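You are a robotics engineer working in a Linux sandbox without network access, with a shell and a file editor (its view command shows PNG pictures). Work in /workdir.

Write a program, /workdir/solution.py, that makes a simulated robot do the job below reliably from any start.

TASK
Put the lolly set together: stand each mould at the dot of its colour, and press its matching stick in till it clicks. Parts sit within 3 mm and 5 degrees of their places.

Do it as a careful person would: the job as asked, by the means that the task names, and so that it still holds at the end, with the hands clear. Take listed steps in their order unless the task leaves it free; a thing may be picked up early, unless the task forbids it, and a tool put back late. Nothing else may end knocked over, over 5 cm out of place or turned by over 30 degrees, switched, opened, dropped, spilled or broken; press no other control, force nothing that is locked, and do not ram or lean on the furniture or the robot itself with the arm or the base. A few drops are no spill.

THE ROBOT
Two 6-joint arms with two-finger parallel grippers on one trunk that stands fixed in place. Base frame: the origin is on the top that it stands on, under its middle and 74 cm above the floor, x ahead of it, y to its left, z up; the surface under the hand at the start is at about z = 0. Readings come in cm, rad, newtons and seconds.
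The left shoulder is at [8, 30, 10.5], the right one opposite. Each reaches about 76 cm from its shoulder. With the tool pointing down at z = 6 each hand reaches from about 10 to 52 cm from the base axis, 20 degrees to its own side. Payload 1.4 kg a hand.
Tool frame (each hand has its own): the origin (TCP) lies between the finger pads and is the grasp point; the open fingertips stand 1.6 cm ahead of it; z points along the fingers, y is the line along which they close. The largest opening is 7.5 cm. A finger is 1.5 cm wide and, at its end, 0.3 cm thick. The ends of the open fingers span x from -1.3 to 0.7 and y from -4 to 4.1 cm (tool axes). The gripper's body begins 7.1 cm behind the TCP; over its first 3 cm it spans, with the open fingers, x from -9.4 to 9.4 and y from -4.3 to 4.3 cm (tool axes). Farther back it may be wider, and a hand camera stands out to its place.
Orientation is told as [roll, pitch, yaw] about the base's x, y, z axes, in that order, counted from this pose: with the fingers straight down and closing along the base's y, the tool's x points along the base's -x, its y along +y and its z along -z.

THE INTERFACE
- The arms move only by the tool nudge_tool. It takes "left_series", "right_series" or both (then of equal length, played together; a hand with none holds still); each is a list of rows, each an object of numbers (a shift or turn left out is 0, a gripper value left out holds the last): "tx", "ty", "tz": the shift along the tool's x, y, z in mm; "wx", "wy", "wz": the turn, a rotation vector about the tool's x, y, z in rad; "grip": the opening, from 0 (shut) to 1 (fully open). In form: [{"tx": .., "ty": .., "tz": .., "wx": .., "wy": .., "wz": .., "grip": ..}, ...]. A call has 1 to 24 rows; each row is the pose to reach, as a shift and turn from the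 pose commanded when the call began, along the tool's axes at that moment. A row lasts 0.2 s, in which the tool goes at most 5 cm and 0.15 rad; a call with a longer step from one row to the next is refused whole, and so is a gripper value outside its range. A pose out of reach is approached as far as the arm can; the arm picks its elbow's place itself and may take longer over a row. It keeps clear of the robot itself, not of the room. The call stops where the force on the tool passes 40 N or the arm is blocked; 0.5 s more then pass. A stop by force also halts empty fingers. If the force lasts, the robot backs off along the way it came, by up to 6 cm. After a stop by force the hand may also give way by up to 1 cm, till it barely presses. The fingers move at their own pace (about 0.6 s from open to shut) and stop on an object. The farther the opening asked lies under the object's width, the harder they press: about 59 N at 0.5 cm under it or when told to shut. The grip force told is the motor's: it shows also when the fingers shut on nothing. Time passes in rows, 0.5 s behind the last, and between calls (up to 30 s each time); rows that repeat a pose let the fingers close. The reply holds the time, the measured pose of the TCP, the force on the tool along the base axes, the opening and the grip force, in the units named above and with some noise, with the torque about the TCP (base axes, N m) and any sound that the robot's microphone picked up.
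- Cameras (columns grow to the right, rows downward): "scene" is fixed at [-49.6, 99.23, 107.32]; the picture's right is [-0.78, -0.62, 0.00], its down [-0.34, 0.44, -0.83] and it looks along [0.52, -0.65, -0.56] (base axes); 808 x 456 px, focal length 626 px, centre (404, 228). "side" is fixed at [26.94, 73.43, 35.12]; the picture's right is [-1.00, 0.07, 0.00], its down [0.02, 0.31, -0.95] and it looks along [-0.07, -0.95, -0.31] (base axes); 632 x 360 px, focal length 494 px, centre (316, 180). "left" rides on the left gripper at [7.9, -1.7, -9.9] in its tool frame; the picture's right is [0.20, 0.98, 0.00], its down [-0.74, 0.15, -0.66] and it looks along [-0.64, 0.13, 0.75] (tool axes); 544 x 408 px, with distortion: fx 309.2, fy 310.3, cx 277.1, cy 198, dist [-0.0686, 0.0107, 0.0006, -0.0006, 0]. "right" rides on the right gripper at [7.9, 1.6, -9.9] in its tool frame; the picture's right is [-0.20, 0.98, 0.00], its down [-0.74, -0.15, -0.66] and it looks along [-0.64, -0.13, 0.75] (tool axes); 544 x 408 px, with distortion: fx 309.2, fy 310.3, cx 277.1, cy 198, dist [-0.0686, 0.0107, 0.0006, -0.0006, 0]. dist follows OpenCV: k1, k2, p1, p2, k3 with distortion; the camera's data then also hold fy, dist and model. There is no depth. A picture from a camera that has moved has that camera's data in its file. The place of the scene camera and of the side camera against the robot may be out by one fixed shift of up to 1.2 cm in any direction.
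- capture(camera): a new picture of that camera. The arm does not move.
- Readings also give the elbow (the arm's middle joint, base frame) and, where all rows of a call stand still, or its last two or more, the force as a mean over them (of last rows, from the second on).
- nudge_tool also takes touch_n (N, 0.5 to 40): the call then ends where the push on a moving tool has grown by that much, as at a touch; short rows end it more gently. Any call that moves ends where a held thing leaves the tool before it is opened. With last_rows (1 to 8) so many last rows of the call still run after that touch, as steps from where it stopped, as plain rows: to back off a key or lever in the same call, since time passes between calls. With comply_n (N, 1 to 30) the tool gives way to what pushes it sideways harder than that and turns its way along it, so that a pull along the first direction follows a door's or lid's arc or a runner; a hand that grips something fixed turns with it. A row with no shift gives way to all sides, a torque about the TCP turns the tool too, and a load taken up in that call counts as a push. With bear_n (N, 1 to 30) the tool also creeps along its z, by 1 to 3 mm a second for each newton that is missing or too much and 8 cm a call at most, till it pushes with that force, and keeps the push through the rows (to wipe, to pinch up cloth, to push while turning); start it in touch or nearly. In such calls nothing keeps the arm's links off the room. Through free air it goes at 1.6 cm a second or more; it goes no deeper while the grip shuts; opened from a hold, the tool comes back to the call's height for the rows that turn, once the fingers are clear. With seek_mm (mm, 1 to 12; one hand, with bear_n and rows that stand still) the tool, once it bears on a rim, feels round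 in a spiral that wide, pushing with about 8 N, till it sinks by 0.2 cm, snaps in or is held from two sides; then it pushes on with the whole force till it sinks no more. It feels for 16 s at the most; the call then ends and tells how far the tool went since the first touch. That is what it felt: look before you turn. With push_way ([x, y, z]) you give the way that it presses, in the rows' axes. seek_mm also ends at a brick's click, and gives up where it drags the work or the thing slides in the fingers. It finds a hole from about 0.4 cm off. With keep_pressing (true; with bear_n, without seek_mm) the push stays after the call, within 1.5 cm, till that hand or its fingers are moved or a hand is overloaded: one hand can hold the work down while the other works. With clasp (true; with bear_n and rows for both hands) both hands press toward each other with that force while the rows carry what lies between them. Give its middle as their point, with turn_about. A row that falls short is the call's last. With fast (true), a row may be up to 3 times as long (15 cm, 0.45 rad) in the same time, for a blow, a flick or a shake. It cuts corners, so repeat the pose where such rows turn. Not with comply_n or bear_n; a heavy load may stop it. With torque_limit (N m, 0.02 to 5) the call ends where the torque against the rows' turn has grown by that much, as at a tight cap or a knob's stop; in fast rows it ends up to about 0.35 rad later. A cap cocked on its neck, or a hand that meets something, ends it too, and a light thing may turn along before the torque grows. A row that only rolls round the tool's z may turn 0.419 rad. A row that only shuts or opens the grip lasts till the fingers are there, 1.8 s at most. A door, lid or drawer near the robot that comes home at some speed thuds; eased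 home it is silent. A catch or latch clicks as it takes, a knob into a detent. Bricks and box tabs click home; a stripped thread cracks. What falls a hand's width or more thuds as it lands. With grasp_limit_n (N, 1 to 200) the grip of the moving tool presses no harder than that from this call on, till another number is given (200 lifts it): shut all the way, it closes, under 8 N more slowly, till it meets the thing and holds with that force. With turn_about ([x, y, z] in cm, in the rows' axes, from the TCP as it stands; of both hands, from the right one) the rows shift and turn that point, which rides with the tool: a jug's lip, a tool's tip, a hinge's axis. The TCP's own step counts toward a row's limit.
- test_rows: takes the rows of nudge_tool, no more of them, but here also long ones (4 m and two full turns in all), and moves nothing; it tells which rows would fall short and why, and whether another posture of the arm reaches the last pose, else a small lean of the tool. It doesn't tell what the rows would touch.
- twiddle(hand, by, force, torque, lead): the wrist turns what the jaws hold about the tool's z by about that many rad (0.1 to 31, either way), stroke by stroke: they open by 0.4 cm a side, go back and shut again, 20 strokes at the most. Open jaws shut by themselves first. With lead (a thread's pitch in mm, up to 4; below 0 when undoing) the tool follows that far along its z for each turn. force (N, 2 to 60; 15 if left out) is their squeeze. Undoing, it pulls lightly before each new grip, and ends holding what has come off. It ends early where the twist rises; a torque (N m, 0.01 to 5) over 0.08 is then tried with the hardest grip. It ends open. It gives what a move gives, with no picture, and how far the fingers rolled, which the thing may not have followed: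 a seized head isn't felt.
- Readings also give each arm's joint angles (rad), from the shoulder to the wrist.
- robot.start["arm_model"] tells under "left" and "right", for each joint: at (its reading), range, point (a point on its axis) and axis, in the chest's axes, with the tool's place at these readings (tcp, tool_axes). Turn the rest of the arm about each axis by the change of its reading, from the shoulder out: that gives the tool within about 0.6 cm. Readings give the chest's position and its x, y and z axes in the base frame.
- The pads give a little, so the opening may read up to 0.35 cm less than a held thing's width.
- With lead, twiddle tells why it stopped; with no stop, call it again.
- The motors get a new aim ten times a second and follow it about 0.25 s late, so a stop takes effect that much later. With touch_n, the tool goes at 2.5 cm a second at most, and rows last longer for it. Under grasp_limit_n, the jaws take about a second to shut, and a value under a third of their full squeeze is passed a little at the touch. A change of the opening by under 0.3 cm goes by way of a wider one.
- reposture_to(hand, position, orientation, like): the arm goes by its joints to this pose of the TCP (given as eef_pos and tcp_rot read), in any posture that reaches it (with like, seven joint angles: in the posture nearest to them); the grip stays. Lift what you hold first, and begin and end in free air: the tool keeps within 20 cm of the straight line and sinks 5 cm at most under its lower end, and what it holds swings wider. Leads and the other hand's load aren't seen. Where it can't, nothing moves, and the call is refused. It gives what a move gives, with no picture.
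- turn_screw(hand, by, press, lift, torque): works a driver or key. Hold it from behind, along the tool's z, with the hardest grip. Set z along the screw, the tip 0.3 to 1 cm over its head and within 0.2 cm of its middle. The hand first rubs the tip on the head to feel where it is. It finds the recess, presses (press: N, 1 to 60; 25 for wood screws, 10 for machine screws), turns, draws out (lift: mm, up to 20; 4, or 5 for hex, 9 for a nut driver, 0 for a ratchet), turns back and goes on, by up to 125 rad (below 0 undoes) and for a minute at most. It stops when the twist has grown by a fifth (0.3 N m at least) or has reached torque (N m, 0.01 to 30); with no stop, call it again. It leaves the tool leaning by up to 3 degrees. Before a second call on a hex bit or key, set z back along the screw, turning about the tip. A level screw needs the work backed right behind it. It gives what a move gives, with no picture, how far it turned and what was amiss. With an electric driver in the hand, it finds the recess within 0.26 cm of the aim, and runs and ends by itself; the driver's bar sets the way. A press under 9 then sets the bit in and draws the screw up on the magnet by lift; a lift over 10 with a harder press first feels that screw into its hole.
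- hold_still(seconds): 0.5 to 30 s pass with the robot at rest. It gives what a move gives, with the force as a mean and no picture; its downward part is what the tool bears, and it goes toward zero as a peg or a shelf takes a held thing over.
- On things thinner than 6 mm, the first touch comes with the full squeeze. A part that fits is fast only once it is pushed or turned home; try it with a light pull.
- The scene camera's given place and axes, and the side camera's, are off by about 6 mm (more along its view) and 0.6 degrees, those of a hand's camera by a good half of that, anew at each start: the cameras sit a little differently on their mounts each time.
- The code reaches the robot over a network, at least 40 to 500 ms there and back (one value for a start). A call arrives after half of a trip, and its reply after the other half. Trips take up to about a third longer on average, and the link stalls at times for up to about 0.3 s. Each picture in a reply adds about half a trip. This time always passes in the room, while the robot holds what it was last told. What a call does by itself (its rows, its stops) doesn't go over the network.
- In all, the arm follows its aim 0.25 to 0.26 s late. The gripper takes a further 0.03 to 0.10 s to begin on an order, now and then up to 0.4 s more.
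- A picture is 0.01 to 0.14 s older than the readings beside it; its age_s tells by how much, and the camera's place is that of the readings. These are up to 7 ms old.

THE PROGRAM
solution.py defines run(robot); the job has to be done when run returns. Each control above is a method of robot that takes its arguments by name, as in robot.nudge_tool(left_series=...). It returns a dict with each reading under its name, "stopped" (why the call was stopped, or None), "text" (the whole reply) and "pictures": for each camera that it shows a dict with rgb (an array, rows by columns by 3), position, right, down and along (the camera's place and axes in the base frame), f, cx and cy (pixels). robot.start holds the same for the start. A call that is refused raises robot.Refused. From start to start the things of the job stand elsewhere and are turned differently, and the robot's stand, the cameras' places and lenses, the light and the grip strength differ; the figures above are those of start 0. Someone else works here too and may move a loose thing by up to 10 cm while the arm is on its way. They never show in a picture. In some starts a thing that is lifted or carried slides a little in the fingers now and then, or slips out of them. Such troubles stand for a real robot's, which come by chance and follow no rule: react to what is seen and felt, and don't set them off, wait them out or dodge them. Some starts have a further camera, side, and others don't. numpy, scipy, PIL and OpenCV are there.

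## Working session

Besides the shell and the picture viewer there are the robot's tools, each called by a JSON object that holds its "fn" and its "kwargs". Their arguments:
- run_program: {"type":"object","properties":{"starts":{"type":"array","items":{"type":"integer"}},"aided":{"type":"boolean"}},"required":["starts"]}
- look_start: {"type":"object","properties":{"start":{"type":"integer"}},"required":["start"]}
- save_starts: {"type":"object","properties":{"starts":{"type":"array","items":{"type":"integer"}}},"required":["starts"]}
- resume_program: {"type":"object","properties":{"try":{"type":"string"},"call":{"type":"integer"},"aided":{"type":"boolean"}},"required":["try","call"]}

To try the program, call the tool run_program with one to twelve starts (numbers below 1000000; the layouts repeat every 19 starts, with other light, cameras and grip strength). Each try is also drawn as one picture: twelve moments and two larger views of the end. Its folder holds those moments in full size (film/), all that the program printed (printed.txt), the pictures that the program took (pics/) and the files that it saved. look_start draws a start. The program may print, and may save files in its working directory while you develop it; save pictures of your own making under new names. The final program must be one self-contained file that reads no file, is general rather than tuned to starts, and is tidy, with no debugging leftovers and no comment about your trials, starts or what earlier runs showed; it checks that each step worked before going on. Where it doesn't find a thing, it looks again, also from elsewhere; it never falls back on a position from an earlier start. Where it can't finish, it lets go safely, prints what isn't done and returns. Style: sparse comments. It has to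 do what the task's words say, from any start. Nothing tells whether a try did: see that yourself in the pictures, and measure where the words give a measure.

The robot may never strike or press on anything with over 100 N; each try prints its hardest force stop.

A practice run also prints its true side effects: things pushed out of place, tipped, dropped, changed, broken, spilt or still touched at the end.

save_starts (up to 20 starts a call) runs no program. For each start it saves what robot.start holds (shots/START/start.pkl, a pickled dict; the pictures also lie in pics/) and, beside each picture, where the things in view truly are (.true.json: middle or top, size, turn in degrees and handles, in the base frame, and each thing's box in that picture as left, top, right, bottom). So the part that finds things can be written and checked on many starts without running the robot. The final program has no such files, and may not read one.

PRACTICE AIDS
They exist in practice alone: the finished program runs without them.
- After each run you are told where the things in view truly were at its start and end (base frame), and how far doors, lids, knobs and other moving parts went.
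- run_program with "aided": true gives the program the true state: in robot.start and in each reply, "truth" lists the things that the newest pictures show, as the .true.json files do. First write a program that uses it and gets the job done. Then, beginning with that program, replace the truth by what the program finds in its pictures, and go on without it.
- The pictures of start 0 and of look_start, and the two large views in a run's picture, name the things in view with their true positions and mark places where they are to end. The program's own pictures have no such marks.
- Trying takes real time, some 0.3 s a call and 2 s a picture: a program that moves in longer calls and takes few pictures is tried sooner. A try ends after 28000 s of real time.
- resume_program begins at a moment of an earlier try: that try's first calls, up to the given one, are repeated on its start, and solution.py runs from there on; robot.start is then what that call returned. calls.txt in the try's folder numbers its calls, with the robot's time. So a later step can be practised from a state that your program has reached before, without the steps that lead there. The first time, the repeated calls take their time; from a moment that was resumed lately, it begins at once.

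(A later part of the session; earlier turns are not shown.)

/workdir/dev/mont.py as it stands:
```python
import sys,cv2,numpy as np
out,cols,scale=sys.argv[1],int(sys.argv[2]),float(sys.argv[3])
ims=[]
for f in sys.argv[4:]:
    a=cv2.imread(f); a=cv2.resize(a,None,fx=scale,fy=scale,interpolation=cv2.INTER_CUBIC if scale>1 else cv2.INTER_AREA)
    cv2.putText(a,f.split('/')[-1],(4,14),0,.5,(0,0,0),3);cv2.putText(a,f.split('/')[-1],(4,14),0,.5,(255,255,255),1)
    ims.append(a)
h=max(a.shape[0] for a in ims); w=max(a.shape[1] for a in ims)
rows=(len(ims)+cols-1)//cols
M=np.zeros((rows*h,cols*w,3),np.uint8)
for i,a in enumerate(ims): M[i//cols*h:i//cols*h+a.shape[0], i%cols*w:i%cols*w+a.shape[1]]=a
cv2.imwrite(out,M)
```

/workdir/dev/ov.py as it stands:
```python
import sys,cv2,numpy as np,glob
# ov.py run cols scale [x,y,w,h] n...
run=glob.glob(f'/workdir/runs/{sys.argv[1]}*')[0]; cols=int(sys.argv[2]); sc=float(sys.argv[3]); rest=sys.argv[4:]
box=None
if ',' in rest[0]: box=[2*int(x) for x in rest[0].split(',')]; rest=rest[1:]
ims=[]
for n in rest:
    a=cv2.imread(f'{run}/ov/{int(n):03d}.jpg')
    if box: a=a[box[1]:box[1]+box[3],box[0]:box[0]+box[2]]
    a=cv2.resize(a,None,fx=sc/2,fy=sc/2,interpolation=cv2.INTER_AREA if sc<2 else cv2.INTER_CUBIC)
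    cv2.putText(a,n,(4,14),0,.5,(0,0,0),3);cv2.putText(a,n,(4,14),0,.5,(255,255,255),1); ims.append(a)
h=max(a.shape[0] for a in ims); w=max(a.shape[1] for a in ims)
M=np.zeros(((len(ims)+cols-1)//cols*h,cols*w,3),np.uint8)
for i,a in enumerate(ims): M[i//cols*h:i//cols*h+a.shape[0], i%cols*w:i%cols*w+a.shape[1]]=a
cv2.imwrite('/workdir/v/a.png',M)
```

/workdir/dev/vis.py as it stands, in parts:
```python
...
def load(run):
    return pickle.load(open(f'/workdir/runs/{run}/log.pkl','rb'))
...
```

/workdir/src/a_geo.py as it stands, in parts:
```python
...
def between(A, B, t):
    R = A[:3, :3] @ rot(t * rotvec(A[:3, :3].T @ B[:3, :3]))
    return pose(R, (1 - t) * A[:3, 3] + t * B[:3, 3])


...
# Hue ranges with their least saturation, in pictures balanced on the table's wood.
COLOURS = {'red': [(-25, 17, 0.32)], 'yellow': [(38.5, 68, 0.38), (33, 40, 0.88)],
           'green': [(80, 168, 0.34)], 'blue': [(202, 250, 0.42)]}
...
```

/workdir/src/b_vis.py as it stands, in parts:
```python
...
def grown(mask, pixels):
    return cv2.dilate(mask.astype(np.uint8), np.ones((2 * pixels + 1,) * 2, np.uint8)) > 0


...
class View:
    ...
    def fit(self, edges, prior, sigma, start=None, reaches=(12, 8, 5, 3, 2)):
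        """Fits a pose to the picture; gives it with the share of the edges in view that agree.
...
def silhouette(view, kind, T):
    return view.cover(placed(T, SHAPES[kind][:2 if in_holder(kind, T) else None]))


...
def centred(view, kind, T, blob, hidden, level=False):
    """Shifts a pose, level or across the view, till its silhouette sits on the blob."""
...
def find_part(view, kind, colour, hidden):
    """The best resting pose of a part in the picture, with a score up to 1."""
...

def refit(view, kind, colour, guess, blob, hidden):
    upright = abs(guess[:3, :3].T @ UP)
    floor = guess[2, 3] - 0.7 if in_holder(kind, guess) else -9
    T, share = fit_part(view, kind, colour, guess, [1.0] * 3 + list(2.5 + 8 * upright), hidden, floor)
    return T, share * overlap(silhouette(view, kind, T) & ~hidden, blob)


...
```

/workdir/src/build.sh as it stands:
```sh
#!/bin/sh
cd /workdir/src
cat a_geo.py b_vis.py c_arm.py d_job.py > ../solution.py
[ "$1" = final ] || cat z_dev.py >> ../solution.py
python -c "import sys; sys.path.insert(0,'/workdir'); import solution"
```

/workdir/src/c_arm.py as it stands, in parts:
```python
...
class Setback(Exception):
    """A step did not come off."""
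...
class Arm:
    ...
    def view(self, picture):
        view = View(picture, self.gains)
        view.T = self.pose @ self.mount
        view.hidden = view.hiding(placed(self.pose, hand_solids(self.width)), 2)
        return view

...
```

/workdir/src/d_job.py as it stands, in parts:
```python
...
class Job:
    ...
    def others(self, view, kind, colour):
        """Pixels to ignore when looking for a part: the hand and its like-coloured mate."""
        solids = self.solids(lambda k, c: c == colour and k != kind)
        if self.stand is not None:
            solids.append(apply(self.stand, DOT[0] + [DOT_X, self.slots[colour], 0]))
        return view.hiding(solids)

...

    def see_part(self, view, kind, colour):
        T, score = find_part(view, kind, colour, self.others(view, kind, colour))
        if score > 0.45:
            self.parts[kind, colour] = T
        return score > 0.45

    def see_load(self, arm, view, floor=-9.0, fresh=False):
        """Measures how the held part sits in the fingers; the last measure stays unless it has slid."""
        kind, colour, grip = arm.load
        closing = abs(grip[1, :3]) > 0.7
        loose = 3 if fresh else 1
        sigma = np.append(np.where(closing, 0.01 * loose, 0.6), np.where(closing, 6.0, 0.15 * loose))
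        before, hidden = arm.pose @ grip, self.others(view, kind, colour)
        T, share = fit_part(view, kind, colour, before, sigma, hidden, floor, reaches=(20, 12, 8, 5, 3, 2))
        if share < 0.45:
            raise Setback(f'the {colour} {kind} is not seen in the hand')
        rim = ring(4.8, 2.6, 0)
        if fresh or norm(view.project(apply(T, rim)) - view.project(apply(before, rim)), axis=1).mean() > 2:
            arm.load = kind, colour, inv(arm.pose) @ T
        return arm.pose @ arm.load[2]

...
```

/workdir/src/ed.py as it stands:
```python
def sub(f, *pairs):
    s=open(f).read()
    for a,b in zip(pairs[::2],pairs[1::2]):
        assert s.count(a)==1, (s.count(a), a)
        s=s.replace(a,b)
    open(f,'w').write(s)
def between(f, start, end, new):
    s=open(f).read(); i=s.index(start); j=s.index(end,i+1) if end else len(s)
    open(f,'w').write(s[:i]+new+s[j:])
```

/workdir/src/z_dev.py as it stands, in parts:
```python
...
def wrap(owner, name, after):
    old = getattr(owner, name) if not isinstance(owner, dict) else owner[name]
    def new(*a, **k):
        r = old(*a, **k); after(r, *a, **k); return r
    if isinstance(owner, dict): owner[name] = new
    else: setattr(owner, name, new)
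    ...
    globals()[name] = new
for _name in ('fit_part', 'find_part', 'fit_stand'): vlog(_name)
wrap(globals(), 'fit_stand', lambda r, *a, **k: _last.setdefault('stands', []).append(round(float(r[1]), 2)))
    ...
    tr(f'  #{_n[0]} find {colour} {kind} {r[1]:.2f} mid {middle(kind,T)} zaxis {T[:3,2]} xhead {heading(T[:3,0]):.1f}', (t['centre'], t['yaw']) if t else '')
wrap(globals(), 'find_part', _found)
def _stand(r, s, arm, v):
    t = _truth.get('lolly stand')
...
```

```bash
cd /workdir/src && python - <<'E'
from ed import *
between('a_geo.py', "COLOURS = ", "WOOD = ", """COLOURS = {'red': [(-25, 17, 0.32), (-25, 10, 0.25)], 'yellow': [(38.5, 68, 0.38), (33, 40, 0.88)],
           'green': [(80, 168, 0.34), (70, 140, 0.2)], 'blue': [(202, 250, 0.42), (215, 270, 0.2)]}
""")
sub('b_vis.py', "def refit(view,", '''def track_part(view, kind, colour, T, hidden):
    """A part's pose near the one last seen, with a score up to 1."""
    near = grown(silhouette(view, kind, T), 4)
    blobs = [blob for blob in view.blobs(colour, hidden, 40) if (blob & near).any()]
    if not blobs:
        return None, 0.0
    blob = np.any(blobs, axis=0)
    guesses = T, centred(view, kind, T, blob, hidden)[0]
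    return max((refit(view, kind, colour, guess, blob, hidden) for guess in guesses), key=lambda fit: fit[1])


def refit(view,''')
between('d_job.py', "    def see_part(", "    def see_load(", '''    def see_part(self, view, kind, colour):
        hidden, score = self.others(view, kind, colour), 0
        if (kind, colour) in self.parts:
            T, score = track_part(view, kind, colour, self.parts[kind, colour], hidden)
        if score < 0.5:
            T, score = find_part(view, kind, colour, hidden)
        if score > 0.45:
            self.parts[kind, colour] = T
        return score > 0.45

''')
sub('d_job.py', "        if share < 0.45:\n            raise Setback(f'the {colour} {kind} is not seen in", "        if share < 0.3:\n            raise Setback(f'the {colour} {kind} is not seen in")
sub('z_dev.py', "wrap(globals(), 'find_part', _found)", "wrap(globals(), 'find_part', _found)\nwrap(globals(), 'track_part', _found)",
"('fit_part', 'find_part', 'fit_stand')", "('fit_part', 'find_part', 'track_part', 'fit_stand')")
E
./build.sh
```

```text
(no output)
```

{"fn": "run_program", "kwargs": {"starts": [0,3,6,7,9,10,11,12], "aided": true}}

```text
start 0: the program ran to its end; ended at 444 s after 397 calls; force stops 0; side effects: none; picture: runs/011_start0/film.png
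truly, at the start (base frame, cm): lolly stand middle [35.3, -17.8, 3.2], turned -95.0 degrees; red lolly mould middle [41.0, 9.2, 2.0], turned -84.0 degrees; yellow lolly mould middle [29.7, 20.4, 2.0], turned -84.0 degrees; green lolly mould middle [31.1, 8.1, 2.0], turned -84.0 degrees; blue lolly mould middle [39.6, 21.5, 2.0], turned -84.0 degrees; red lolly stick middle [33.6, -43.4, 7.0], turned -69.0 degrees; yellow lolly stick middle [45.2, -39.0, 7.0], turned -69.0 degrees; green lolly stick middle [27.8, -45.6, 7.0], turned -69.0 degrees; blue lolly stick middle [39.4, -41.2, 7.0], turned -69.0 degrees; mould board middle [35.4, 14.8, 0.4], turned -84.0 degrees; stick board middle [36.5, -42.3, 3.4], turned -69.0 degrees; wooden tray middle [40.0, 62.2, 1.3], turned -90.0 degrees; folded green t-shirt middle [11.6, 60.8, 3.0], turned -89.0 degrees
truly, at the end (base frame, cm): lolly stand middle [35.3, -17.8, 3.2], turned -95.0 degrees; red lolly mould middle [36.0, -9.9, 5.3], turned -95.0 degrees; yellow lolly mould middle [35.6, -15.1, 5.3], turned -95.0 degrees; green lolly mould middle [35.0, -20.3, 5.3], turned -95.0 degrees; blue lolly mould middle [34.7, -25.5, 5.3], turned -95.0 degrees; red lolly stick middle [36.0, -9.9, 9.2], turned -95.0 degrees; yellow lolly stick middle [35.6, -15.1, 9.2], turned -95.0 degrees; green lolly stick middle [35.0, -20.3, 9.2], turned -95.0 degrees; blue lolly stick middle [34.6, -25.6, 9.2], turned -95.0 degrees; mould board middle [35.4, 14.8, 0.4], turned -84.0 degrees; stick board middle [36.5, -42.3, 3.4], turned -69.0 degrees; folded green t-shirt middle [11.6, 60.8, 3.0], turned -89.0 degrees; wooden tray middle [40.0, 62.2, 1.3], turned -90.0 degrees
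calls 397 cpu 23

start 3: the program ran to its end; ended at 425 s after 407 calls; force stops 0; side effects: none; picture: runs/011_start3/film.png
truly, at the start (base frame, cm): lolly stand middle [37.3, -14.8, 3.2], turned -110.0 degrees; red lolly mould middle [41.1, 9.6, 2.0], turned -84.0 degrees; yellow lolly mould middle [29.9, 20.9, 2.0], turned -84.0 degrees; green lolly mould middle [31.1, 8.6, 2.0], turned -84.0 degrees; blue lolly mould middle [39.8, 21.9, 2.0], turned -84.0 degrees; red lolly stick middle [33.2, -47.0, 7.0], turned -90.0 degrees; yellow lolly stick middle [45.6, -47.1, 7.0], turned -90.0 degrees; green lolly stick middle [27.0, -47.0, 7.0], turned -90.0 degrees; blue lolly stick middle [39.4, -47.0, 7.0], turned -90.0 degrees; mould board middle [35.5, 15.2, 0.4], turned -84.0 degrees; stick board middle [36.3, -47.0, 3.4], turned -90.0 degrees; wooden tray middle [40.0, 62.2, 1.3], turned -90.0 degrees; folded green t-shirt middle [11.6, 60.8, 3.0], turned -89.0 degrees; folded green t-shirt middle [12.1, 61.3, 1.0], turned -91.0 degrees
truly, at the end (base frame, cm): lolly stand middle [37.3, -14.8, 3.2], turned -110.0 degrees; red lolly mould middle [40.0, -7.4, 5.3], turned -110.0 degrees; yellow lolly mould middle [38.3, -12.4, 5.3], turned -110.0 degrees; green lolly mould middle [36.4, -17.2, 5.3], turned -110.0 degrees; blue lolly mould middle [34.7, -22.1, 5.3], turned -110.0 degrees; red lolly stick middle [40.0, -7.4, 9.2], turned -110.0 degrees; yellow lolly stick middle [38.2, -12.4, 9.2], turned -110.0 degrees; green lolly stick middle [36.4, -17.2, 9.2], turned -110.0 degrees; blue lolly stick middle [34.6, -22.1, 9.2], turned -110.0 degrees; mould board middle [35.5, 15.2, 0.4], turned -84.0 degrees; stick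 board middle [36.3, -47.0, 3.4], turned -90.0 degrees; folded green t-shirt middle [11.6, 60.8, 3.0], turned -89.0 degrees; folded green t-shirt middle [12.1, 61.3, 1.0], turned -91.0 degrees; lolly set leaflet middle [61.9, -17.2, 13.3], turned -87.0 degrees; wooden tray middle [40.0, 62.2, 1.3], turned -90.0 degrees
calls 407 cpu 24

start 6: the program ran to its end; ended at 301 s after 273 calls; force stops 0; side effects: lolly stick red is still touched; picture: runs/011_start6/film.png
truly, at the start (base frame, cm): lolly stand middle [32.3, -12.1, 3.2], turned -85.0 degrees; red lolly mould middle [38.8, 9.5, 2.0], turned -85.0 degrees; yellow lolly mould middle [27.8, 21.1, 2.0], turned -85.0 degrees; green lolly mould middle [28.9, 8.7, 2.0], turned -85.0 degrees; blue lolly mould middle [37.8, 21.9, 2.0], turned -85.0 degrees; red lolly stick middle [34.5, -48.0, 7.0], turned -101.0 degrees; yellow lolly stick middle [46.6, -50.3, 7.0], turned -101.0 degrees; green lolly stick middle [28.4, -46.8, 7.0], turned -101.0 degrees; blue lolly stick middle [40.5, -49.1, 7.0], turned -101.0 degrees; mould board middle [33.3, 15.3, 0.4], turned -85.0 degrees; stick board middle [37.5, -48.5, 3.4], turned -101.0 degrees; wooden tray middle [40.0, 62.2, 1.3], turned -90.0 degrees; folded green t-shirt middle [11.6, 60.8, 3.0], turned -89.0 degrees; folded green t-shirt middle [12.1, 61.3, 1.0], turned -91.0 degrees; lolly set leaflet middle [61.1, -8.5, 13.3], turned -88.0 degrees
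truly, at the end (base frame, cm): lolly stand middle [32.3, -12.1, 3.2], turned -85.0 degrees; red lolly mould middle [31.7, -4.3, 5.3], turned -85.0 degrees; yellow lolly mould middle [32.0, -9.5, 5.3], turned -85.0 degrees; green lolly mould middle [32.5, -14.7, 5.3], turned -85.0 degrees; blue lolly mould middle [32.9, -19.8, 5.3], turned -86.0 degrees; red lolly stick middle [33.2, -4.9, 16.7], turned -85.0 degrees; yellow lolly stick middle [46.6, -50.3, 7.0], turned -101.0 degrees; green lolly stick middle [28.4, -46.8, 7.0], turned -101.0 degrees; blue lolly stick middle [40.5, -49.1, 7.0], turned -101.0 degrees; mould board middle [33.3, 15.3, 0.4], turned -85.0 degrees; lolly set leaflet middle [61.1, -8.5, 13.3], turned -88.0 degrees; folded green t-shirt middle [11.6, 60.8, 3.0], turned -89.0 degrees; folded green t-shirt middle [12.1, 61.3, 1.0], turned -91.0 degrees; wooden tray middle [40.0, 62.2, 1.3], turned -90.0 degrees
<run_path>.Setback: the stand is not seen
calls 273 cpu 16

start 7: the program ran to its end; ended at 616 s after 407 calls; force stops 0; side effects: none; picture: runs/011_start7/film.png
truly, at the start (base frame, cm): lolly stand middle [36.1, -13.8, 3.2], turned -96.0 degrees; red lolly mould middle [39.6, 9.5, 2.0], turned -91.0 degrees; yellow lolly mould middle [29.8, 22.0, 2.0], turned -91.0 degrees; green lolly mould middle [29.6, 9.6, 2.0], turned -91.0 degrees; blue lolly mould middle [39.8, 21.9, 2.0], turned -91.0 degrees; red lolly stick middle [33.2, -48.9, 7.0], turned -74.0 degrees; yellow lolly stick middle [45.1, -45.4, 7.0], turned -74.0 degrees; green lolly stick middle [27.2, -50.6, 7.0], turned -74.0 degrees; blue lolly stick middle [39.1, -47.1, 7.0], turned -74.0 degrees; mould board middle [34.7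, 15.7, 0.4], turned -91.0 degrees; stick board middle [36.1, -48.0, 3.4], turned -74.0 degrees; wooden tray middle [40.0, 62.2, 1.3], turned -90.0 degrees; folded green t-shirt middle [11.6, 60.8, 3.0], turned -89.0 degrees; folded green t-shirt middle [12.1, 61.3, 1.0], turned -91.0 degrees
truly, at the end (base frame, cm): lolly stand middle [36.1, -13.8, 3.2], turned -96.0 degrees; red lolly mould middle [37.0, -6.0, 5.3], turned -96.0 degrees; yellow lolly mould middle [36.5, -11.2, 5.3], turned -96.0 degrees; green lolly mould middle [35.8, -16.3, 5.3], turned -96.0 degrees; blue lolly mould middle [35.3, -21.5, 5.3], turned -96.0 degrees; red lolly stick middle [37.0, -6.0, 9.2], turned -96.0 degrees; yellow lolly stick middle [36.5, -11.2, 9.2], turned -96.0 degrees; green lolly stick middle [35.7, -16.3, 9.2], turned -96.0 degrees; blue lolly stick middle [35.3, -21.5, 9.2], turned -96.0 degrees; mould board middle [34.7, 15.7, 0.4], turned -91.0 degrees; stick board middle [36.1, -48.0, 3.4], turned -74.0 degrees; folded green t-shirt middle [11.6, 60.8, 3.0], turned -89.0 degrees; folded green t-shirt middle [12.1, 61.3, 1.0], turned -91.0 degrees; wooden tray middle [40.0, 62.2, 1.3], turned -90.0 degrees; lolly set leaflet middle [61.8, -15.4, 13.3], turned -88.0 degrees
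calls 407 cpu 23

start 9: the program ran to its end; ended at 474 s after 362 calls; force stops 0; side effects: none; picture: runs/011_start9/film.png
truly, at the start (base frame, cm): lolly stand middle [37.4, -20.2, 3.2], turned -125.0 degrees; red lolly mould middle [42.7, 8.3, 2.0], turned -93.0 degrees; yellow lolly mould middle [33.3, 21.2, 2.0], turned -93.0 degrees; green lolly mould middle [32.7, 8.8, 2.0], turned -93.0 degrees; blue lolly mould middle [43.3, 20.7, 2.0], turned -93.0 degrees; red lolly stick middle [34.4, -47.9, 7.0], turned -105.0 degrees; yellow lolly stick middle [46.4, -51.0, 7.0], turned -105.0 degrees; green lolly stick middle [28.4, -46.3, 7.0], turned -105.0 degrees; blue lolly stick middle [40.4, -49.5, 7.0], turned -105.0 degrees; mould board middle [38.0, 14.8, 0.4], turned -93.0 degrees; stick board middle [37.4, -48.7, 3.4], turned -105.0 degrees; wooden tray middle [40.0, 62.2, 1.3], turned -90.0 degrees; folded green t-shirt middle [11.6, 60.8, 3.0], turned -89.0 degrees; folded green t-shirt middle [12.1, 61.3, 1.0], turned -91.0 degrees
truly, at the end (base frame, cm): lolly stand middle [37.5, -20.2, 3.2], turned -125.0 degrees; red lolly mould middle [41.9, -13.8, 5.3], turned -125.0 degrees; yellow lolly mould middle [39.0, -18.0, 5.3], turned -125.0 degrees; green lolly mould middle [36.0, -22.3, 5.3], turned -125.0 degrees; blue lolly mould middle [33.1, -26.6, 5.3], turned -125.0 degrees; red lolly stick middle [41.9, -13.7, 9.2], turned -125.0 degrees; yellow lolly stick middle [39.0, -18.0, 9.2], turned -125.0 degrees; green lolly stick middle [36.0, -22.3, 9.2], turned -125.0 degrees; blue lolly stick middle [33.0, -26.6, 9.3], turned -125.0 degrees; mould board middle [38.0, 14.8, 0.4], turned -93.0 degrees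; stick board middle [37.5, -48.7, 3.4], turned -104.0 degrees; folded green t-shirt middle [11.6, 60.8, 3.0], turned -89.0 degrees; folded green t-shirt middle [12.1, 61.3, 1.0], turned -91.0 degrees; wooden tray middle [40.0, 62.2, 1.3], turned -90.0 degrees; lolly set leaflet middle [61.2, -13.7, 13.3], turned -90.0 degrees
calls 362 cpu 23

start 10: the program ran to its end; ended at 390 s after 375 calls; force stops 0; side effects: none; picture: runs/011_start10/film.png
truly, at the start (base frame, cm): lolly stand middle [36.9, -19.4, 3.2], turned -70.0 degrees; red lolly mould middle [42.0, 8.9, 2.0], turned -91.0 degrees; yellow lolly mould middle [32.3, 21.6, 2.0], turned -91.0 degrees; green lolly mould middle [32.0, 9.2, 2.0], turned -91.0 degrees; blue lolly mould middle [42.3, 21.3, 2.0], turned -91.0 degrees; red lolly stick middle [33.7, -45.6, 7.0], turned -81.0 degrees; yellow lolly stick middle [45.9, -43.6, 7.0], turned -81.0 degrees; green lolly stick middle [27.5, -46.5, 7.0], turned -81.0 degrees; blue lolly stick middle [39.8, -44.6, 7.0], turned -81.0 degrees; mould board middle [37.1, 15.3, 0.4], turned -91.0 degrees; stick board middle [36.7, -45.1, 3.4], turned -81.0 degrees; wooden tray middle [40.0, 62.2, 1.3], turned -90.0 degrees; folded green t-shirt middle [11.6, 60.8, 3.0], turned -89.0 degrees; folded green t-shirt middle [12.1, 61.3, 1.0], turned -91.0 degrees
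truly, at the end (base frame, cm): lolly stand middle [37.0, -19.4, 3.2], turned -70.0 degrees; red lolly mould middle [34.4, -12.0, 5.3], turned -71.0 degrees; yellow lolly mould middle [36.1, -17.0, 5.3], turned -71.0 degrees; green lolly mould middle [37.8, -21.9, 5.3], turned -71.0 degrees; blue lolly mould middle [39.6, -26.8, 5.3], turned -70.0 degrees; red lolly stick middle [34.4, -12.0, 9.2], turned -70.0 degrees; yellow lolly stick middle [36.0, -17.0, 9.2], turned -70.0 degrees; green lolly stick middle [37.8, -21.9, 9.2], turned -70.0 degrees; blue lolly stick middle [39.6, -26.8, 9.1], turned -71.0 degrees; mould board middle [37.1, 15.3, 0.4], turned -91.0 degrees; stick board middle [36.7, -45.1, 3.4], turned -81.0 degrees; folded green t-shirt middle [11.6, 60.8, 3.0], turned -89.0 degrees; folded green t-shirt middle [12.1, 61.3, 1.0], turned -91.0 degrees; wooden tray middle [40.0, 62.2, 1.3], turned -90.0 degrees
calls 375 cpu 23

start 11: the program ran to its end; ended at 452 s after 397 calls; force stops 0; side effects: none; picture: runs/011_start11/film.png
truly, at the start (base frame, cm): lolly stand middle [34.2, -16.4, 3.2], turned -90.0 degrees; red lolly mould middle [42.9, 8.4, 2.0], turned -91.0 degrees; yellow lolly mould middle [33.2, 21.0, 2.0], turned -91.0 degrees; green lolly mould middle [32.9, 8.6, 2.0], turned -91.0 degrees; blue lolly mould middle [43.2, 20.8, 2.0], turned -91.0 degrees; red lolly stick middle [34.1, -46.3, 7.0], turned -61.0 degrees; yellow lolly stick middle [44.9, -40.3, 7.0], turned -61.0 degrees; green lolly stick middle [28.7, -49.3, 7.0], turned -61.0 degrees; blue lolly stick middle [39.5, -43.3, 7.0], turned -61.0 degrees; mould board middle [38.0, 14.7, 0.4], turned -91.0 degrees; stick board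 middle [36.8, -44.8, 3.4], turned -61.0 degrees; wooden tray middle [40.0, 62.2, 1.3], turned -90.0 degrees; folded green t-shirt middle [11.6, 60.8, 3.0], turned -89.0 degrees
truly, at the end (base frame, cm): lolly stand middle [34.2, -16.4, 3.2], turned -90.0 degrees; red lolly mould middle [34.3, -8.5, 5.3], turned -90.0 degrees; yellow lolly mould middle [34.3, -13.7, 5.3], turned -90.0 degrees; green lolly mould middle [34.2, -18.9, 5.3], turned -90.0 degrees; blue lolly mould middle [34.3, -24.2, 5.3], turned -90.0 degrees; red lolly stick middle [34.3, -8.5, 9.2], turned -90.0 degrees; yellow lolly stick middle [34.4, -13.8, 9.2], turned -90.0 degrees; green lolly stick middle [34.2, -18.9, 9.2], turned -90.0 degrees; blue lolly stick middle [34.4, -24.2, 9.2], turned -90.0 degrees; mould board middle [38.0, 14.7, 0.4], turned -91.0 degrees; stick board middle [36.8, -44.8, 3.4], turned -61.0 degrees; folded green t-shirt middle [11.6, 60.8, 3.0], turned -89.0 degrees; wooden tray middle [40.0, 62.2, 1.3], turned -90.0 degrees; lolly set leaflet middle [63.1, -19.2, 13.3], turned -91.0 degrees
calls 397 cpu 23

start 12: the program ran to its end; ended at 98 s after 77 calls; force stops 0; side effects: lolly mould blue is still touched; picture: runs/011_start12/film.png
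truly, at the start (base frame, cm): lolly stand middle [38.7, -14.6, 3.2], turned -84.0 degrees; red lolly mould middle [42.9, 8.2, 2.0], turned -92.0 degrees; yellow lolly mould middle [33.4, 21.0, 2.0], turned -92.0 degrees; green lolly mould middle [32.9, 8.6, 2.0], turned -92.0 degrees; blue lolly mould middle [43.3, 20.6, 2.0], turned -92.0 degrees; red lolly stick middle [33.5, -47.3, 7.0], turned -97.0 degrees; yellow lolly stick middle [45.8, -48.9, 7.0], turned -97.0 degrees; green lolly stick middle [27.4, -46.6, 7.0], turned -97.0 degrees; blue lolly stick middle [39.7, -48.1, 7.0], turned -97.0 degrees; mould board middle [38.1, 14.6, 0.4], turned -92.0 degrees; stick board middle [36.6, -47.7, 3.4], turned -97.0 degrees; wooden tray middle [40.0, 62.2, 1.3], turned -90.0 degrees; folded green t-shirt middle [11.6, 60.8, 3.0], turned -89.0 degrees; folded green t-shirt middle [12.1, 61.3, 1.0], turned -91.0 degrees
truly, at the end (base frame, cm): lolly stand middle [38.7, -14.6, 3.2], turned -84.0 degrees; red lolly mould middle [37.9, -6.8, 5.3], turned -84.0 degrees; yellow lolly mould middle [39.5, 20.0, 3.0], turned -178.0 degrees; green lolly mould middle [32.9, 8.6, 2.0], turned -92.0 degrees; blue lolly mould middle [43.8, 20.4, 2.0], turned -90.0 degrees; red lolly stick middle [33.5, -47.3, 7.0], turned -97.0 degrees; yellow lolly stick middle [45.8, -48.9, 7.0], turned -97.0 degrees; green lolly stick middle [27.4, -46.6, 7.0], turned -97.0 degrees; blue lolly stick middle [39.7, -48.1, 7.0], turned -97.0 degrees; mould board middle [38.1, 14.6, 0.4], turned -92.0 degrees; lolly set leaflet middle [61.9, -14.6, 13.3], turned -87.0 degrees; wooden tray middle [40.0, 62.2, 1.3], turned -90.0 degrees; stick board middle [36.6, -47.7, 3.4], turned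 -97.0 degrees
<run_path>.Setback: the yellow mould is not where it was
calls 77 cpu 7
```

```bash
cd /workdir && grep -B16 Traceback runs/011_start12/trace.txt | cut -c1-200; grep -B6 Traceback runs/011_start6/trace.txt | cut -c1-200; ls runs/011_start12/ov | tail -5;  ls runs/011_start6/ov | tail -3
```

```text
  #65 r n=4 at [38.13 -7.25  9.14] off [-0.12  0.26  0.16] [-0.08  0.39  0.09] F [0.  0.2 0.3] w 4.19 
  #66 r n=5 at [38.19 -7.22 13.98] off [0.06 0.03 0.34] [ 0.37 -0.37  0.18] F [-2.9 -1.4 -0.7] w 4.19 
#67 t=87.3 == stand_mould ['yellow']
#67 t=87.3 == pick ['left', 'mould', 'yellow']
#67 t=87.3 == travel ['left']
  #68 l n=11 at [34.08 22.16 10.52] off [-0.09 -0.05  0.41] [ 0.28 -0.61  0.24] F [ 0.3 -0.1  0.3] w 7.47 
  #69 find yellow mould 0.97 mid [33.75 20.53  2.44] zaxis [ 0.01 -1.    0.01] xhead 0.8 ([33.4, 21.0, 2.0], -92.0)
  #70 l n=4 at [33.58 22.72  7.1 ] off [-0.14 -0.01  0.36] [ 0.4  -0.49  0.12] F [ 0.1 -0.6  0. ] w 7.47 
  #71 l n=2 at [33.69 22.8   6.63] off [-0.17  0.06  0.24] [ 0.38 -0.33 -0.17] F [-0.5  0.1  0.6] w 7.47 
  #72 find yellow mould 0.98 mid [37.21 20.01  2.59] zaxis [-0.   -1.    0.02] xhead -0.1 ([37.0, 20.1, 2.0], -93.0)
  #73 l n=5 at [36.87 22.37  3.52] off [-0.34  0.16  0.13] [0.5  0.11 0.33] F [-4.   1.7 -0.1] w 7.46 
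  #74 l n=2 at [36.96 22.34  3.47] off [-0.59  0.29  0.22] [0.89 0.28 0.65] F [-3.4  0.1  1.3] w 7.46 
  #75 l n=2 at [36.99 22.35  3.46] off [-0.72  0.43  0.29] [1.4  0.88 0.73] F [-4.2  0.4  1.5] w 7.41 
  #76 l n=2 at [37.22 22.07  3.42] off [-0.49  0.29  0.32] [0.82 1.   0.43] F [-0.2 -0.2  1.7] w 7.41 
  #77 find yellow mould 0.24 mid [40.63 19.3   2.26] zaxis [ 0.11 -0.99 -0.01] xhead 6.0 ([39.5, 20.0, 3.0], -178.0)
  #77 find yellow mould 0.28 mid [41.27 15.28  0.33] zaxis [ 0.1  -0.99  0.02] xhead 5.9 ([39.5, 20.0, 3.0], -178.0)
Traceback (most recent call last):
#271 t=295.4 == travel ['right']
  #272 r n=22 at [32.89 -3.99 20.47] off [ 0.14 -0.09  0.23] [ 0.56 -0.61  0.03] F [-0.3  0.5  0.8] w 1.07 
  #273 stand NOT SEEN [0.17]
Traceback (most recent call last):
064.jpg
067.jpg
069.jpg
072.jpg
077.jpg
263.jpg
271.jpg
273.jpg
```

View /workdir/runs/011_start12/film.png

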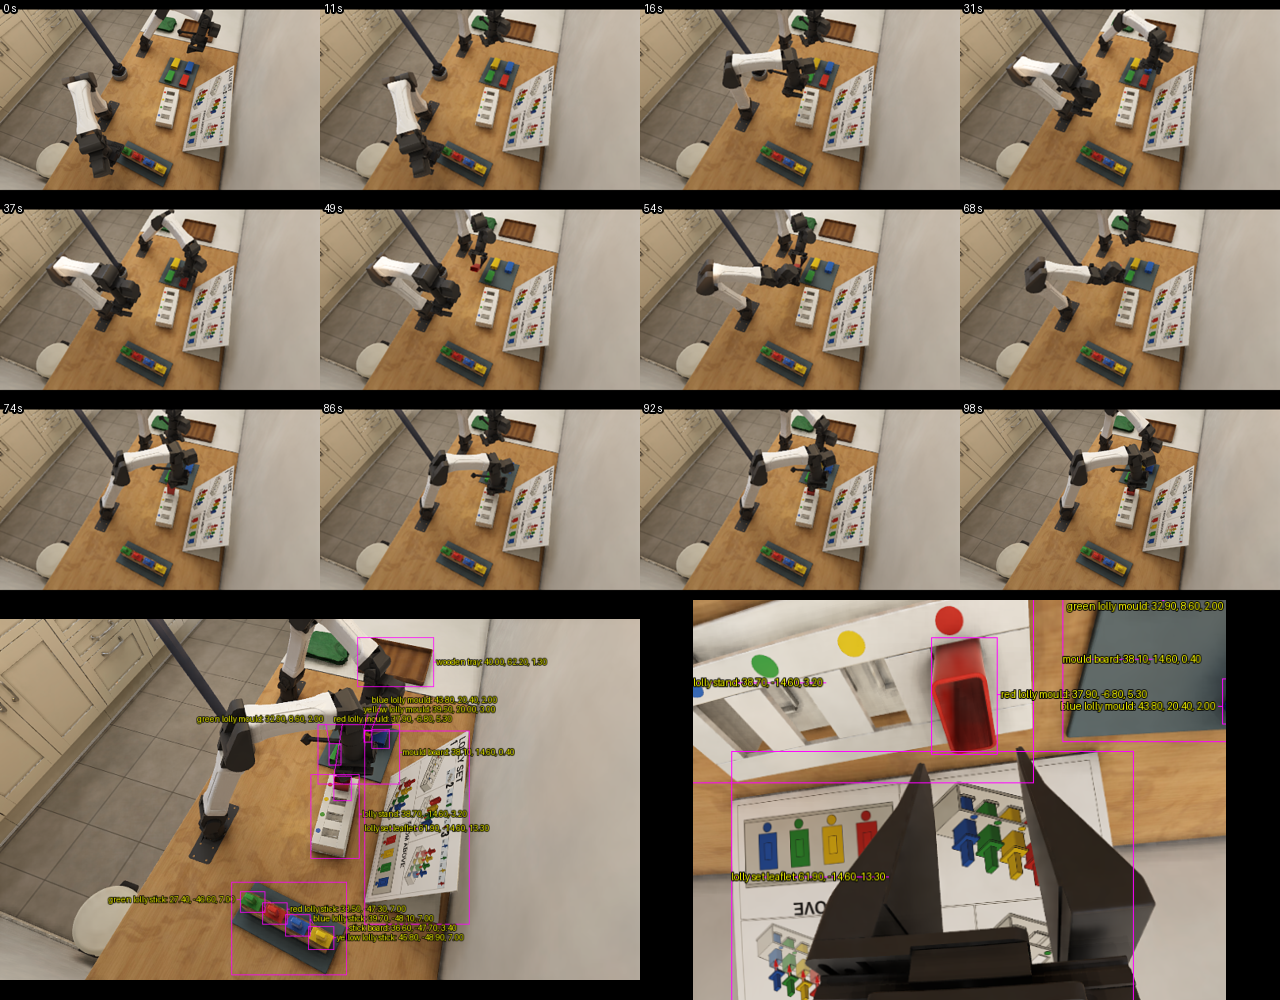

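```bash
cd /workdir && python dev/ov.py 011_start6 3 1 263 271 273; grep -n "stand \[" runs/011_start6/trace.txt | tail -1; grep -A14 "== press_stick" runs/011_start6/trace.txt | cut -c1-180;  for r in runs/011_*; do echo $r $(grep -o 'load [01]\.[0-9]*' $r/trace.txt | cut -c6- | sort | head -3) / $(grep -o 'stand \[[^]]*\]' $r/trace.txt | tr -d '[],a-z' | awk '{m=0; for(i=1;i<=NF;i++) if($i>m) m=$i; print m}' | sort | head -3) / $(grep -o 'find [a-z]* [a-z]* [01]\.[0-9]*' $r/trace.txt | awk '{print $4}' | sort | head -8); done
```

```text
377:  #250 stand [0.99, 0.73] [ 32.93 -11.73   0.04] 0.2 bend [ 0.3   2.18 -0.13] ([32.3, -12.1, 3.2], 5.0)
#253 t=275.4 == press_stick ['red']
#253 t=275.4 == pick ['right', 'stick', 'red']
#253 t=275.4 == travel ['right']
  #254 r n=15 at [ 33.99 -48.75  17.36] off [-0.03  0.18  0.13] [-0.53  0.18  0.13] F [-1.   1.9 -1.7] w 3.6 
  #255 find red stick 0.92 mid [ 34.17 -48.87   8.61] zaxis [0.02 0.03 1.  ] xhead 164.2 ([34.5, -48.0, 7.0], -101.0)
  #256 r n=4 at [ 34.22 -48.86  14.61] off [ 0.01 -0.06  0.4 ] [-0.36 -0.61  0.05] F [-0.9  0.1  0.8] w 3.6 
  #257 r n=2 at [ 34.22 -48.89  14.15] off [ 0.02 -0.15  0.34] [-0.32 -0.55  0.11] F [-1.   0.2  0.1] w 3.6 
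  #258 find red stick 0.92 mid [ 34.29 -48.67   8.6 ] zaxis [0.02 0.04 1.  ] xhead 164.5 ([34.5, -48.0, 7.0], -101.0)
  #259 r n=4 at [ 34.27 -48.79  10.76] off [-0.06 -0.21  0.07] [ 0.22  0.14 -0.1 ] F [ 0.7 -1.5  0.4] w 3.6 
  #260 r n=2 at [ 34.35 -48.48  10.45] off [-0.04 -0.1  -0.18] [ 0.2   0.22 -0.03] F [ 2.3 -2.9  0.9] w 3.6 
  #261 r n=2 at [ 34.33 -48.49  10.45] off [-0.04 -0.01 -0.42] [ 0.21  0.42 -0.02] F [ 0.5 -0.7 -0.9] w 3.6 
  #262 r n=2 at [ 34.31 -48.46  10.65] off [-0.05  0.12 -0.46] [0.34 0.64 0.08] F [-1.  -0.2 -1.5] w 3.6 
  #263 find red stick 0.68 mid [ 34.43 -48.6    8.58] zaxis [-0.    0.03  1.  ] xhead 165.3 ([34.5, -48.0, 7.0], -101.0)
  #264 r n=2 at [ 34.66 -48.57  10.99] off [ 0.18  0.08 -0.15] [0.07 0.45 0.2 ] F [ 2.4 -1.3  0. ] w 3.6 
  #265 r n=2 at [ 34.31 -48.73  10.78] off [ 0.07 -0.12 -0.06] [0.09 0.31 0.12] F [ 2.4 -1.5  0.9] w 3.6 
runs/011_start0 0.61 0.67 0.73 / 0.6 0.71 0.75 / 0.21 0.21 0.22 0.65 0.67 0.81 0.83 0.84
runs/011_start10 0.79 0.80 0.80 / 0.65 0.76 0.77 / 0.21 0.22 0.63 0.63 0.70 0.76 0.82 0.86
runs/011_start11 0.86 0.87 0.89 / 0.67 0.75 0.79 / 0.57 0.74 0.77 0.81 0.84 0.84 0.85 0.88
runs/011_start12 0.85 0.87 0.90 / 0.98 0.98 0.98 / 0.24 0.25 0.28 0.90 0.91 0.91 0.95 0.96
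runs/011_start3 0.49 0.62 0.64 / 0.74 0.74 0.79 / 0.26 0.70 0.71 0.71 0.77 0.80 0.81 0.84
runs/011_start6 0.75 0.82 0.82 / 0.66 0.7 0.75 / 0.19 0.20 0.20 0.59 0.68 0.80 0.89 0.89
runs/011_start7 0.71 0.72 0.73 / 0.51 0.75 0.75 / 0.57 0.64 0.64 0.69 0.74 0.87 0.87 0.87
runs/011_start9 0.79 0.84 0.84 / 0.76 0.78 0.79 / 0.19 0.27 0.68 0.73 0.73 0.82 0.90 0.91
```

View /workdir/v/a.png

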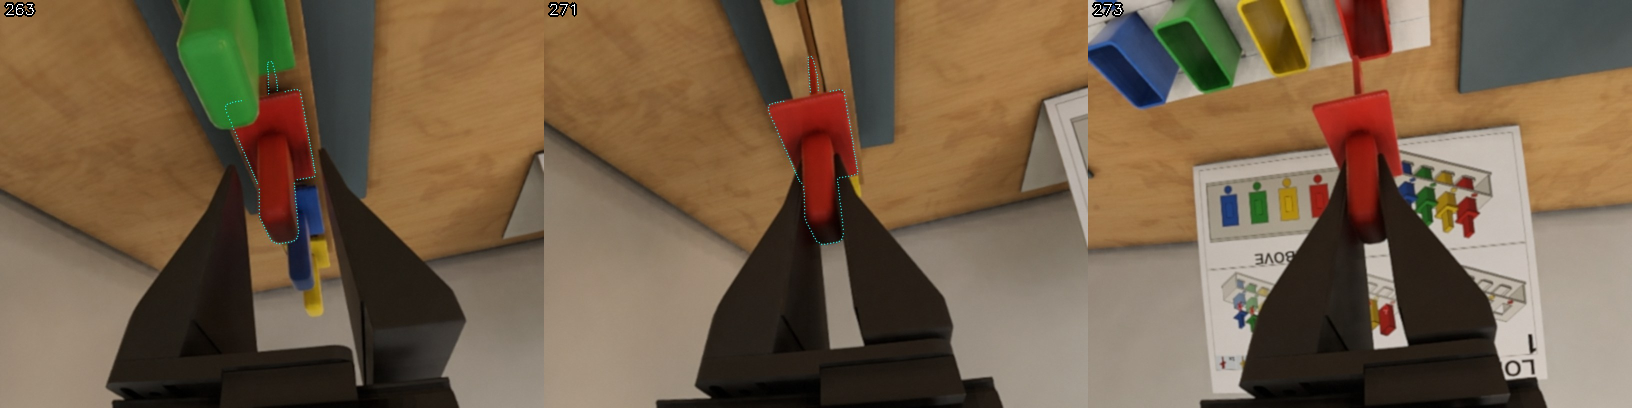

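```bash
cd /workdir && python - <<'E'
import json,glob,pickle,numpy as np
seen={}
for f in glob.glob('shots/*/pics/*.true.json')+glob.glob('shots/*/*.true.json'):
    d=json.load(open(f)); L=d if isinstance(d,list) else d.get('things',d)
    for t in L:
        seen.setdefault(t['name'],[]).append(t)
for k,v in seen.items():
    c=np.array([t.get('centre',t.get('top')) for t in v]); print(k,v[0].get('size'),c.min(0),c.max(0),min(t['yaw'] for t in v),max(t['yaw'] for t in v))
s=pickle.load(open('shots/0/start.pkl','rb')); m=s['arm_model']['right']
print(np.round(m['range'],2).tolist()); print(m['at']); print(np.round(m['point'],1).tolist())
E
python dev/mont.py v/a.png 2 1 runs/011_start11/pics/012_right.png runs/011_start11/pics/014_right.png $(ls runs/011_start11/pics/*_right.png | tail -1) runs/011_start11/pics/000_side.png 2>&1 | tail -1; ls runs/011_start11/pics | head -20 | tr '\n' ' '
```

```text
lolly stand [23.6, 10.0, 6.3] [ 32.  -20.2   3.2] [ 39.  -12.1   3.2] -125.0 -65.0
red lolly mould [2.6, 4.8, 8.8] [37.2  8.2  2. ] [43.6  9.6  2. ] -96.0 -83.0
yellow lolly mould [2.6, 4.8, 8.8] [27.3 20.4  2. ] [33.9 22.   2. ] -96.0 -83.0
green lolly mould [2.6, 4.8, 8.8] [27.2  8.1  2. ] [33.7  9.6  2. ] -96.0 -83.0
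blue lolly mould [2.6, 4.8, 8.8] [37.3 20.6  2. ] [43.9 22.   2. ] -96.0 -83.0
red lolly stick [3.0, 5.2, 10.3] [ 33.2 -48.9   7. ] [ 35.5 -41.7   7. ] -106.0 -61.0
yellow lolly stick [3.0, 5.2, 10.3] [ 44.9 -51.    7. ] [ 47.9 -39.    7. ] -106.0 -61.0
green lolly stick [3.0, 5.2, 10.3] [ 27.  -50.6   7. ] [ 29.4 -40.6   7. ] -106.0 -61.0
blue lolly stick [3.0, 5.2, 10.3] [ 39.1 -49.5   7. ] [ 41.7 -41.2   7. ] -106.0 -61.0
mould board [24.0, 22.0, 0.8] [32.9 14.6  0.4] [38.8 15.7  0.4] -96.0 -83.0
stick board [12.0, 27.0, 6.8] [ 36.1 -48.7   3.4] [ 38.6 -42.3   3.4] -106.0 -61.0
wooden tray [21.0, 27.0, 2.5] [40.  62.2  1.3] [40.  62.2  1.3] -90.0 -90.0
folded green t-shirt [18.0, 19.9, 2.0] [11.6 60.8  1. ] [12.1 61.3  3. ] -91.0 -89.0
lolly set leaflet [42.0, 19.3, 26.5] [61.1 -9.5 13.3] [61.8 -8.5 13.3] -89.0 -88.0
[[-2.58, 3.02], [-1.54, 2.06], [0.0, 0.0], [0.03, 3.05], [-1.54, 1.54], [0.03, 3.11], [-2.06, 2.06]]
[-0.8676, 0.06632, 0.0, 1.75528, 1.3165, 1.5776, -0.86324]
[[6.0, -30.0, -4.1], [7.3, -31.5, 0.0], [7.3, -31.5, 0.0], [8.4, -32.9, 26.4], [24.7, -52.1, 26.1], [27.3, -55.1, 18.7], [24.7, -52.1, 15.2]]
000_left.json 000_left.png 000_right.json 000_right.png 000_scene.json 000_scene.png 000_side.json 000_side.png 004_left.json 004_left.png 006_left.json 006_left.png 012_right.json 012_right.png 014_right.json 014_right.png 017_right.json 017_right.png 021_left.json 021_left.png 
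```

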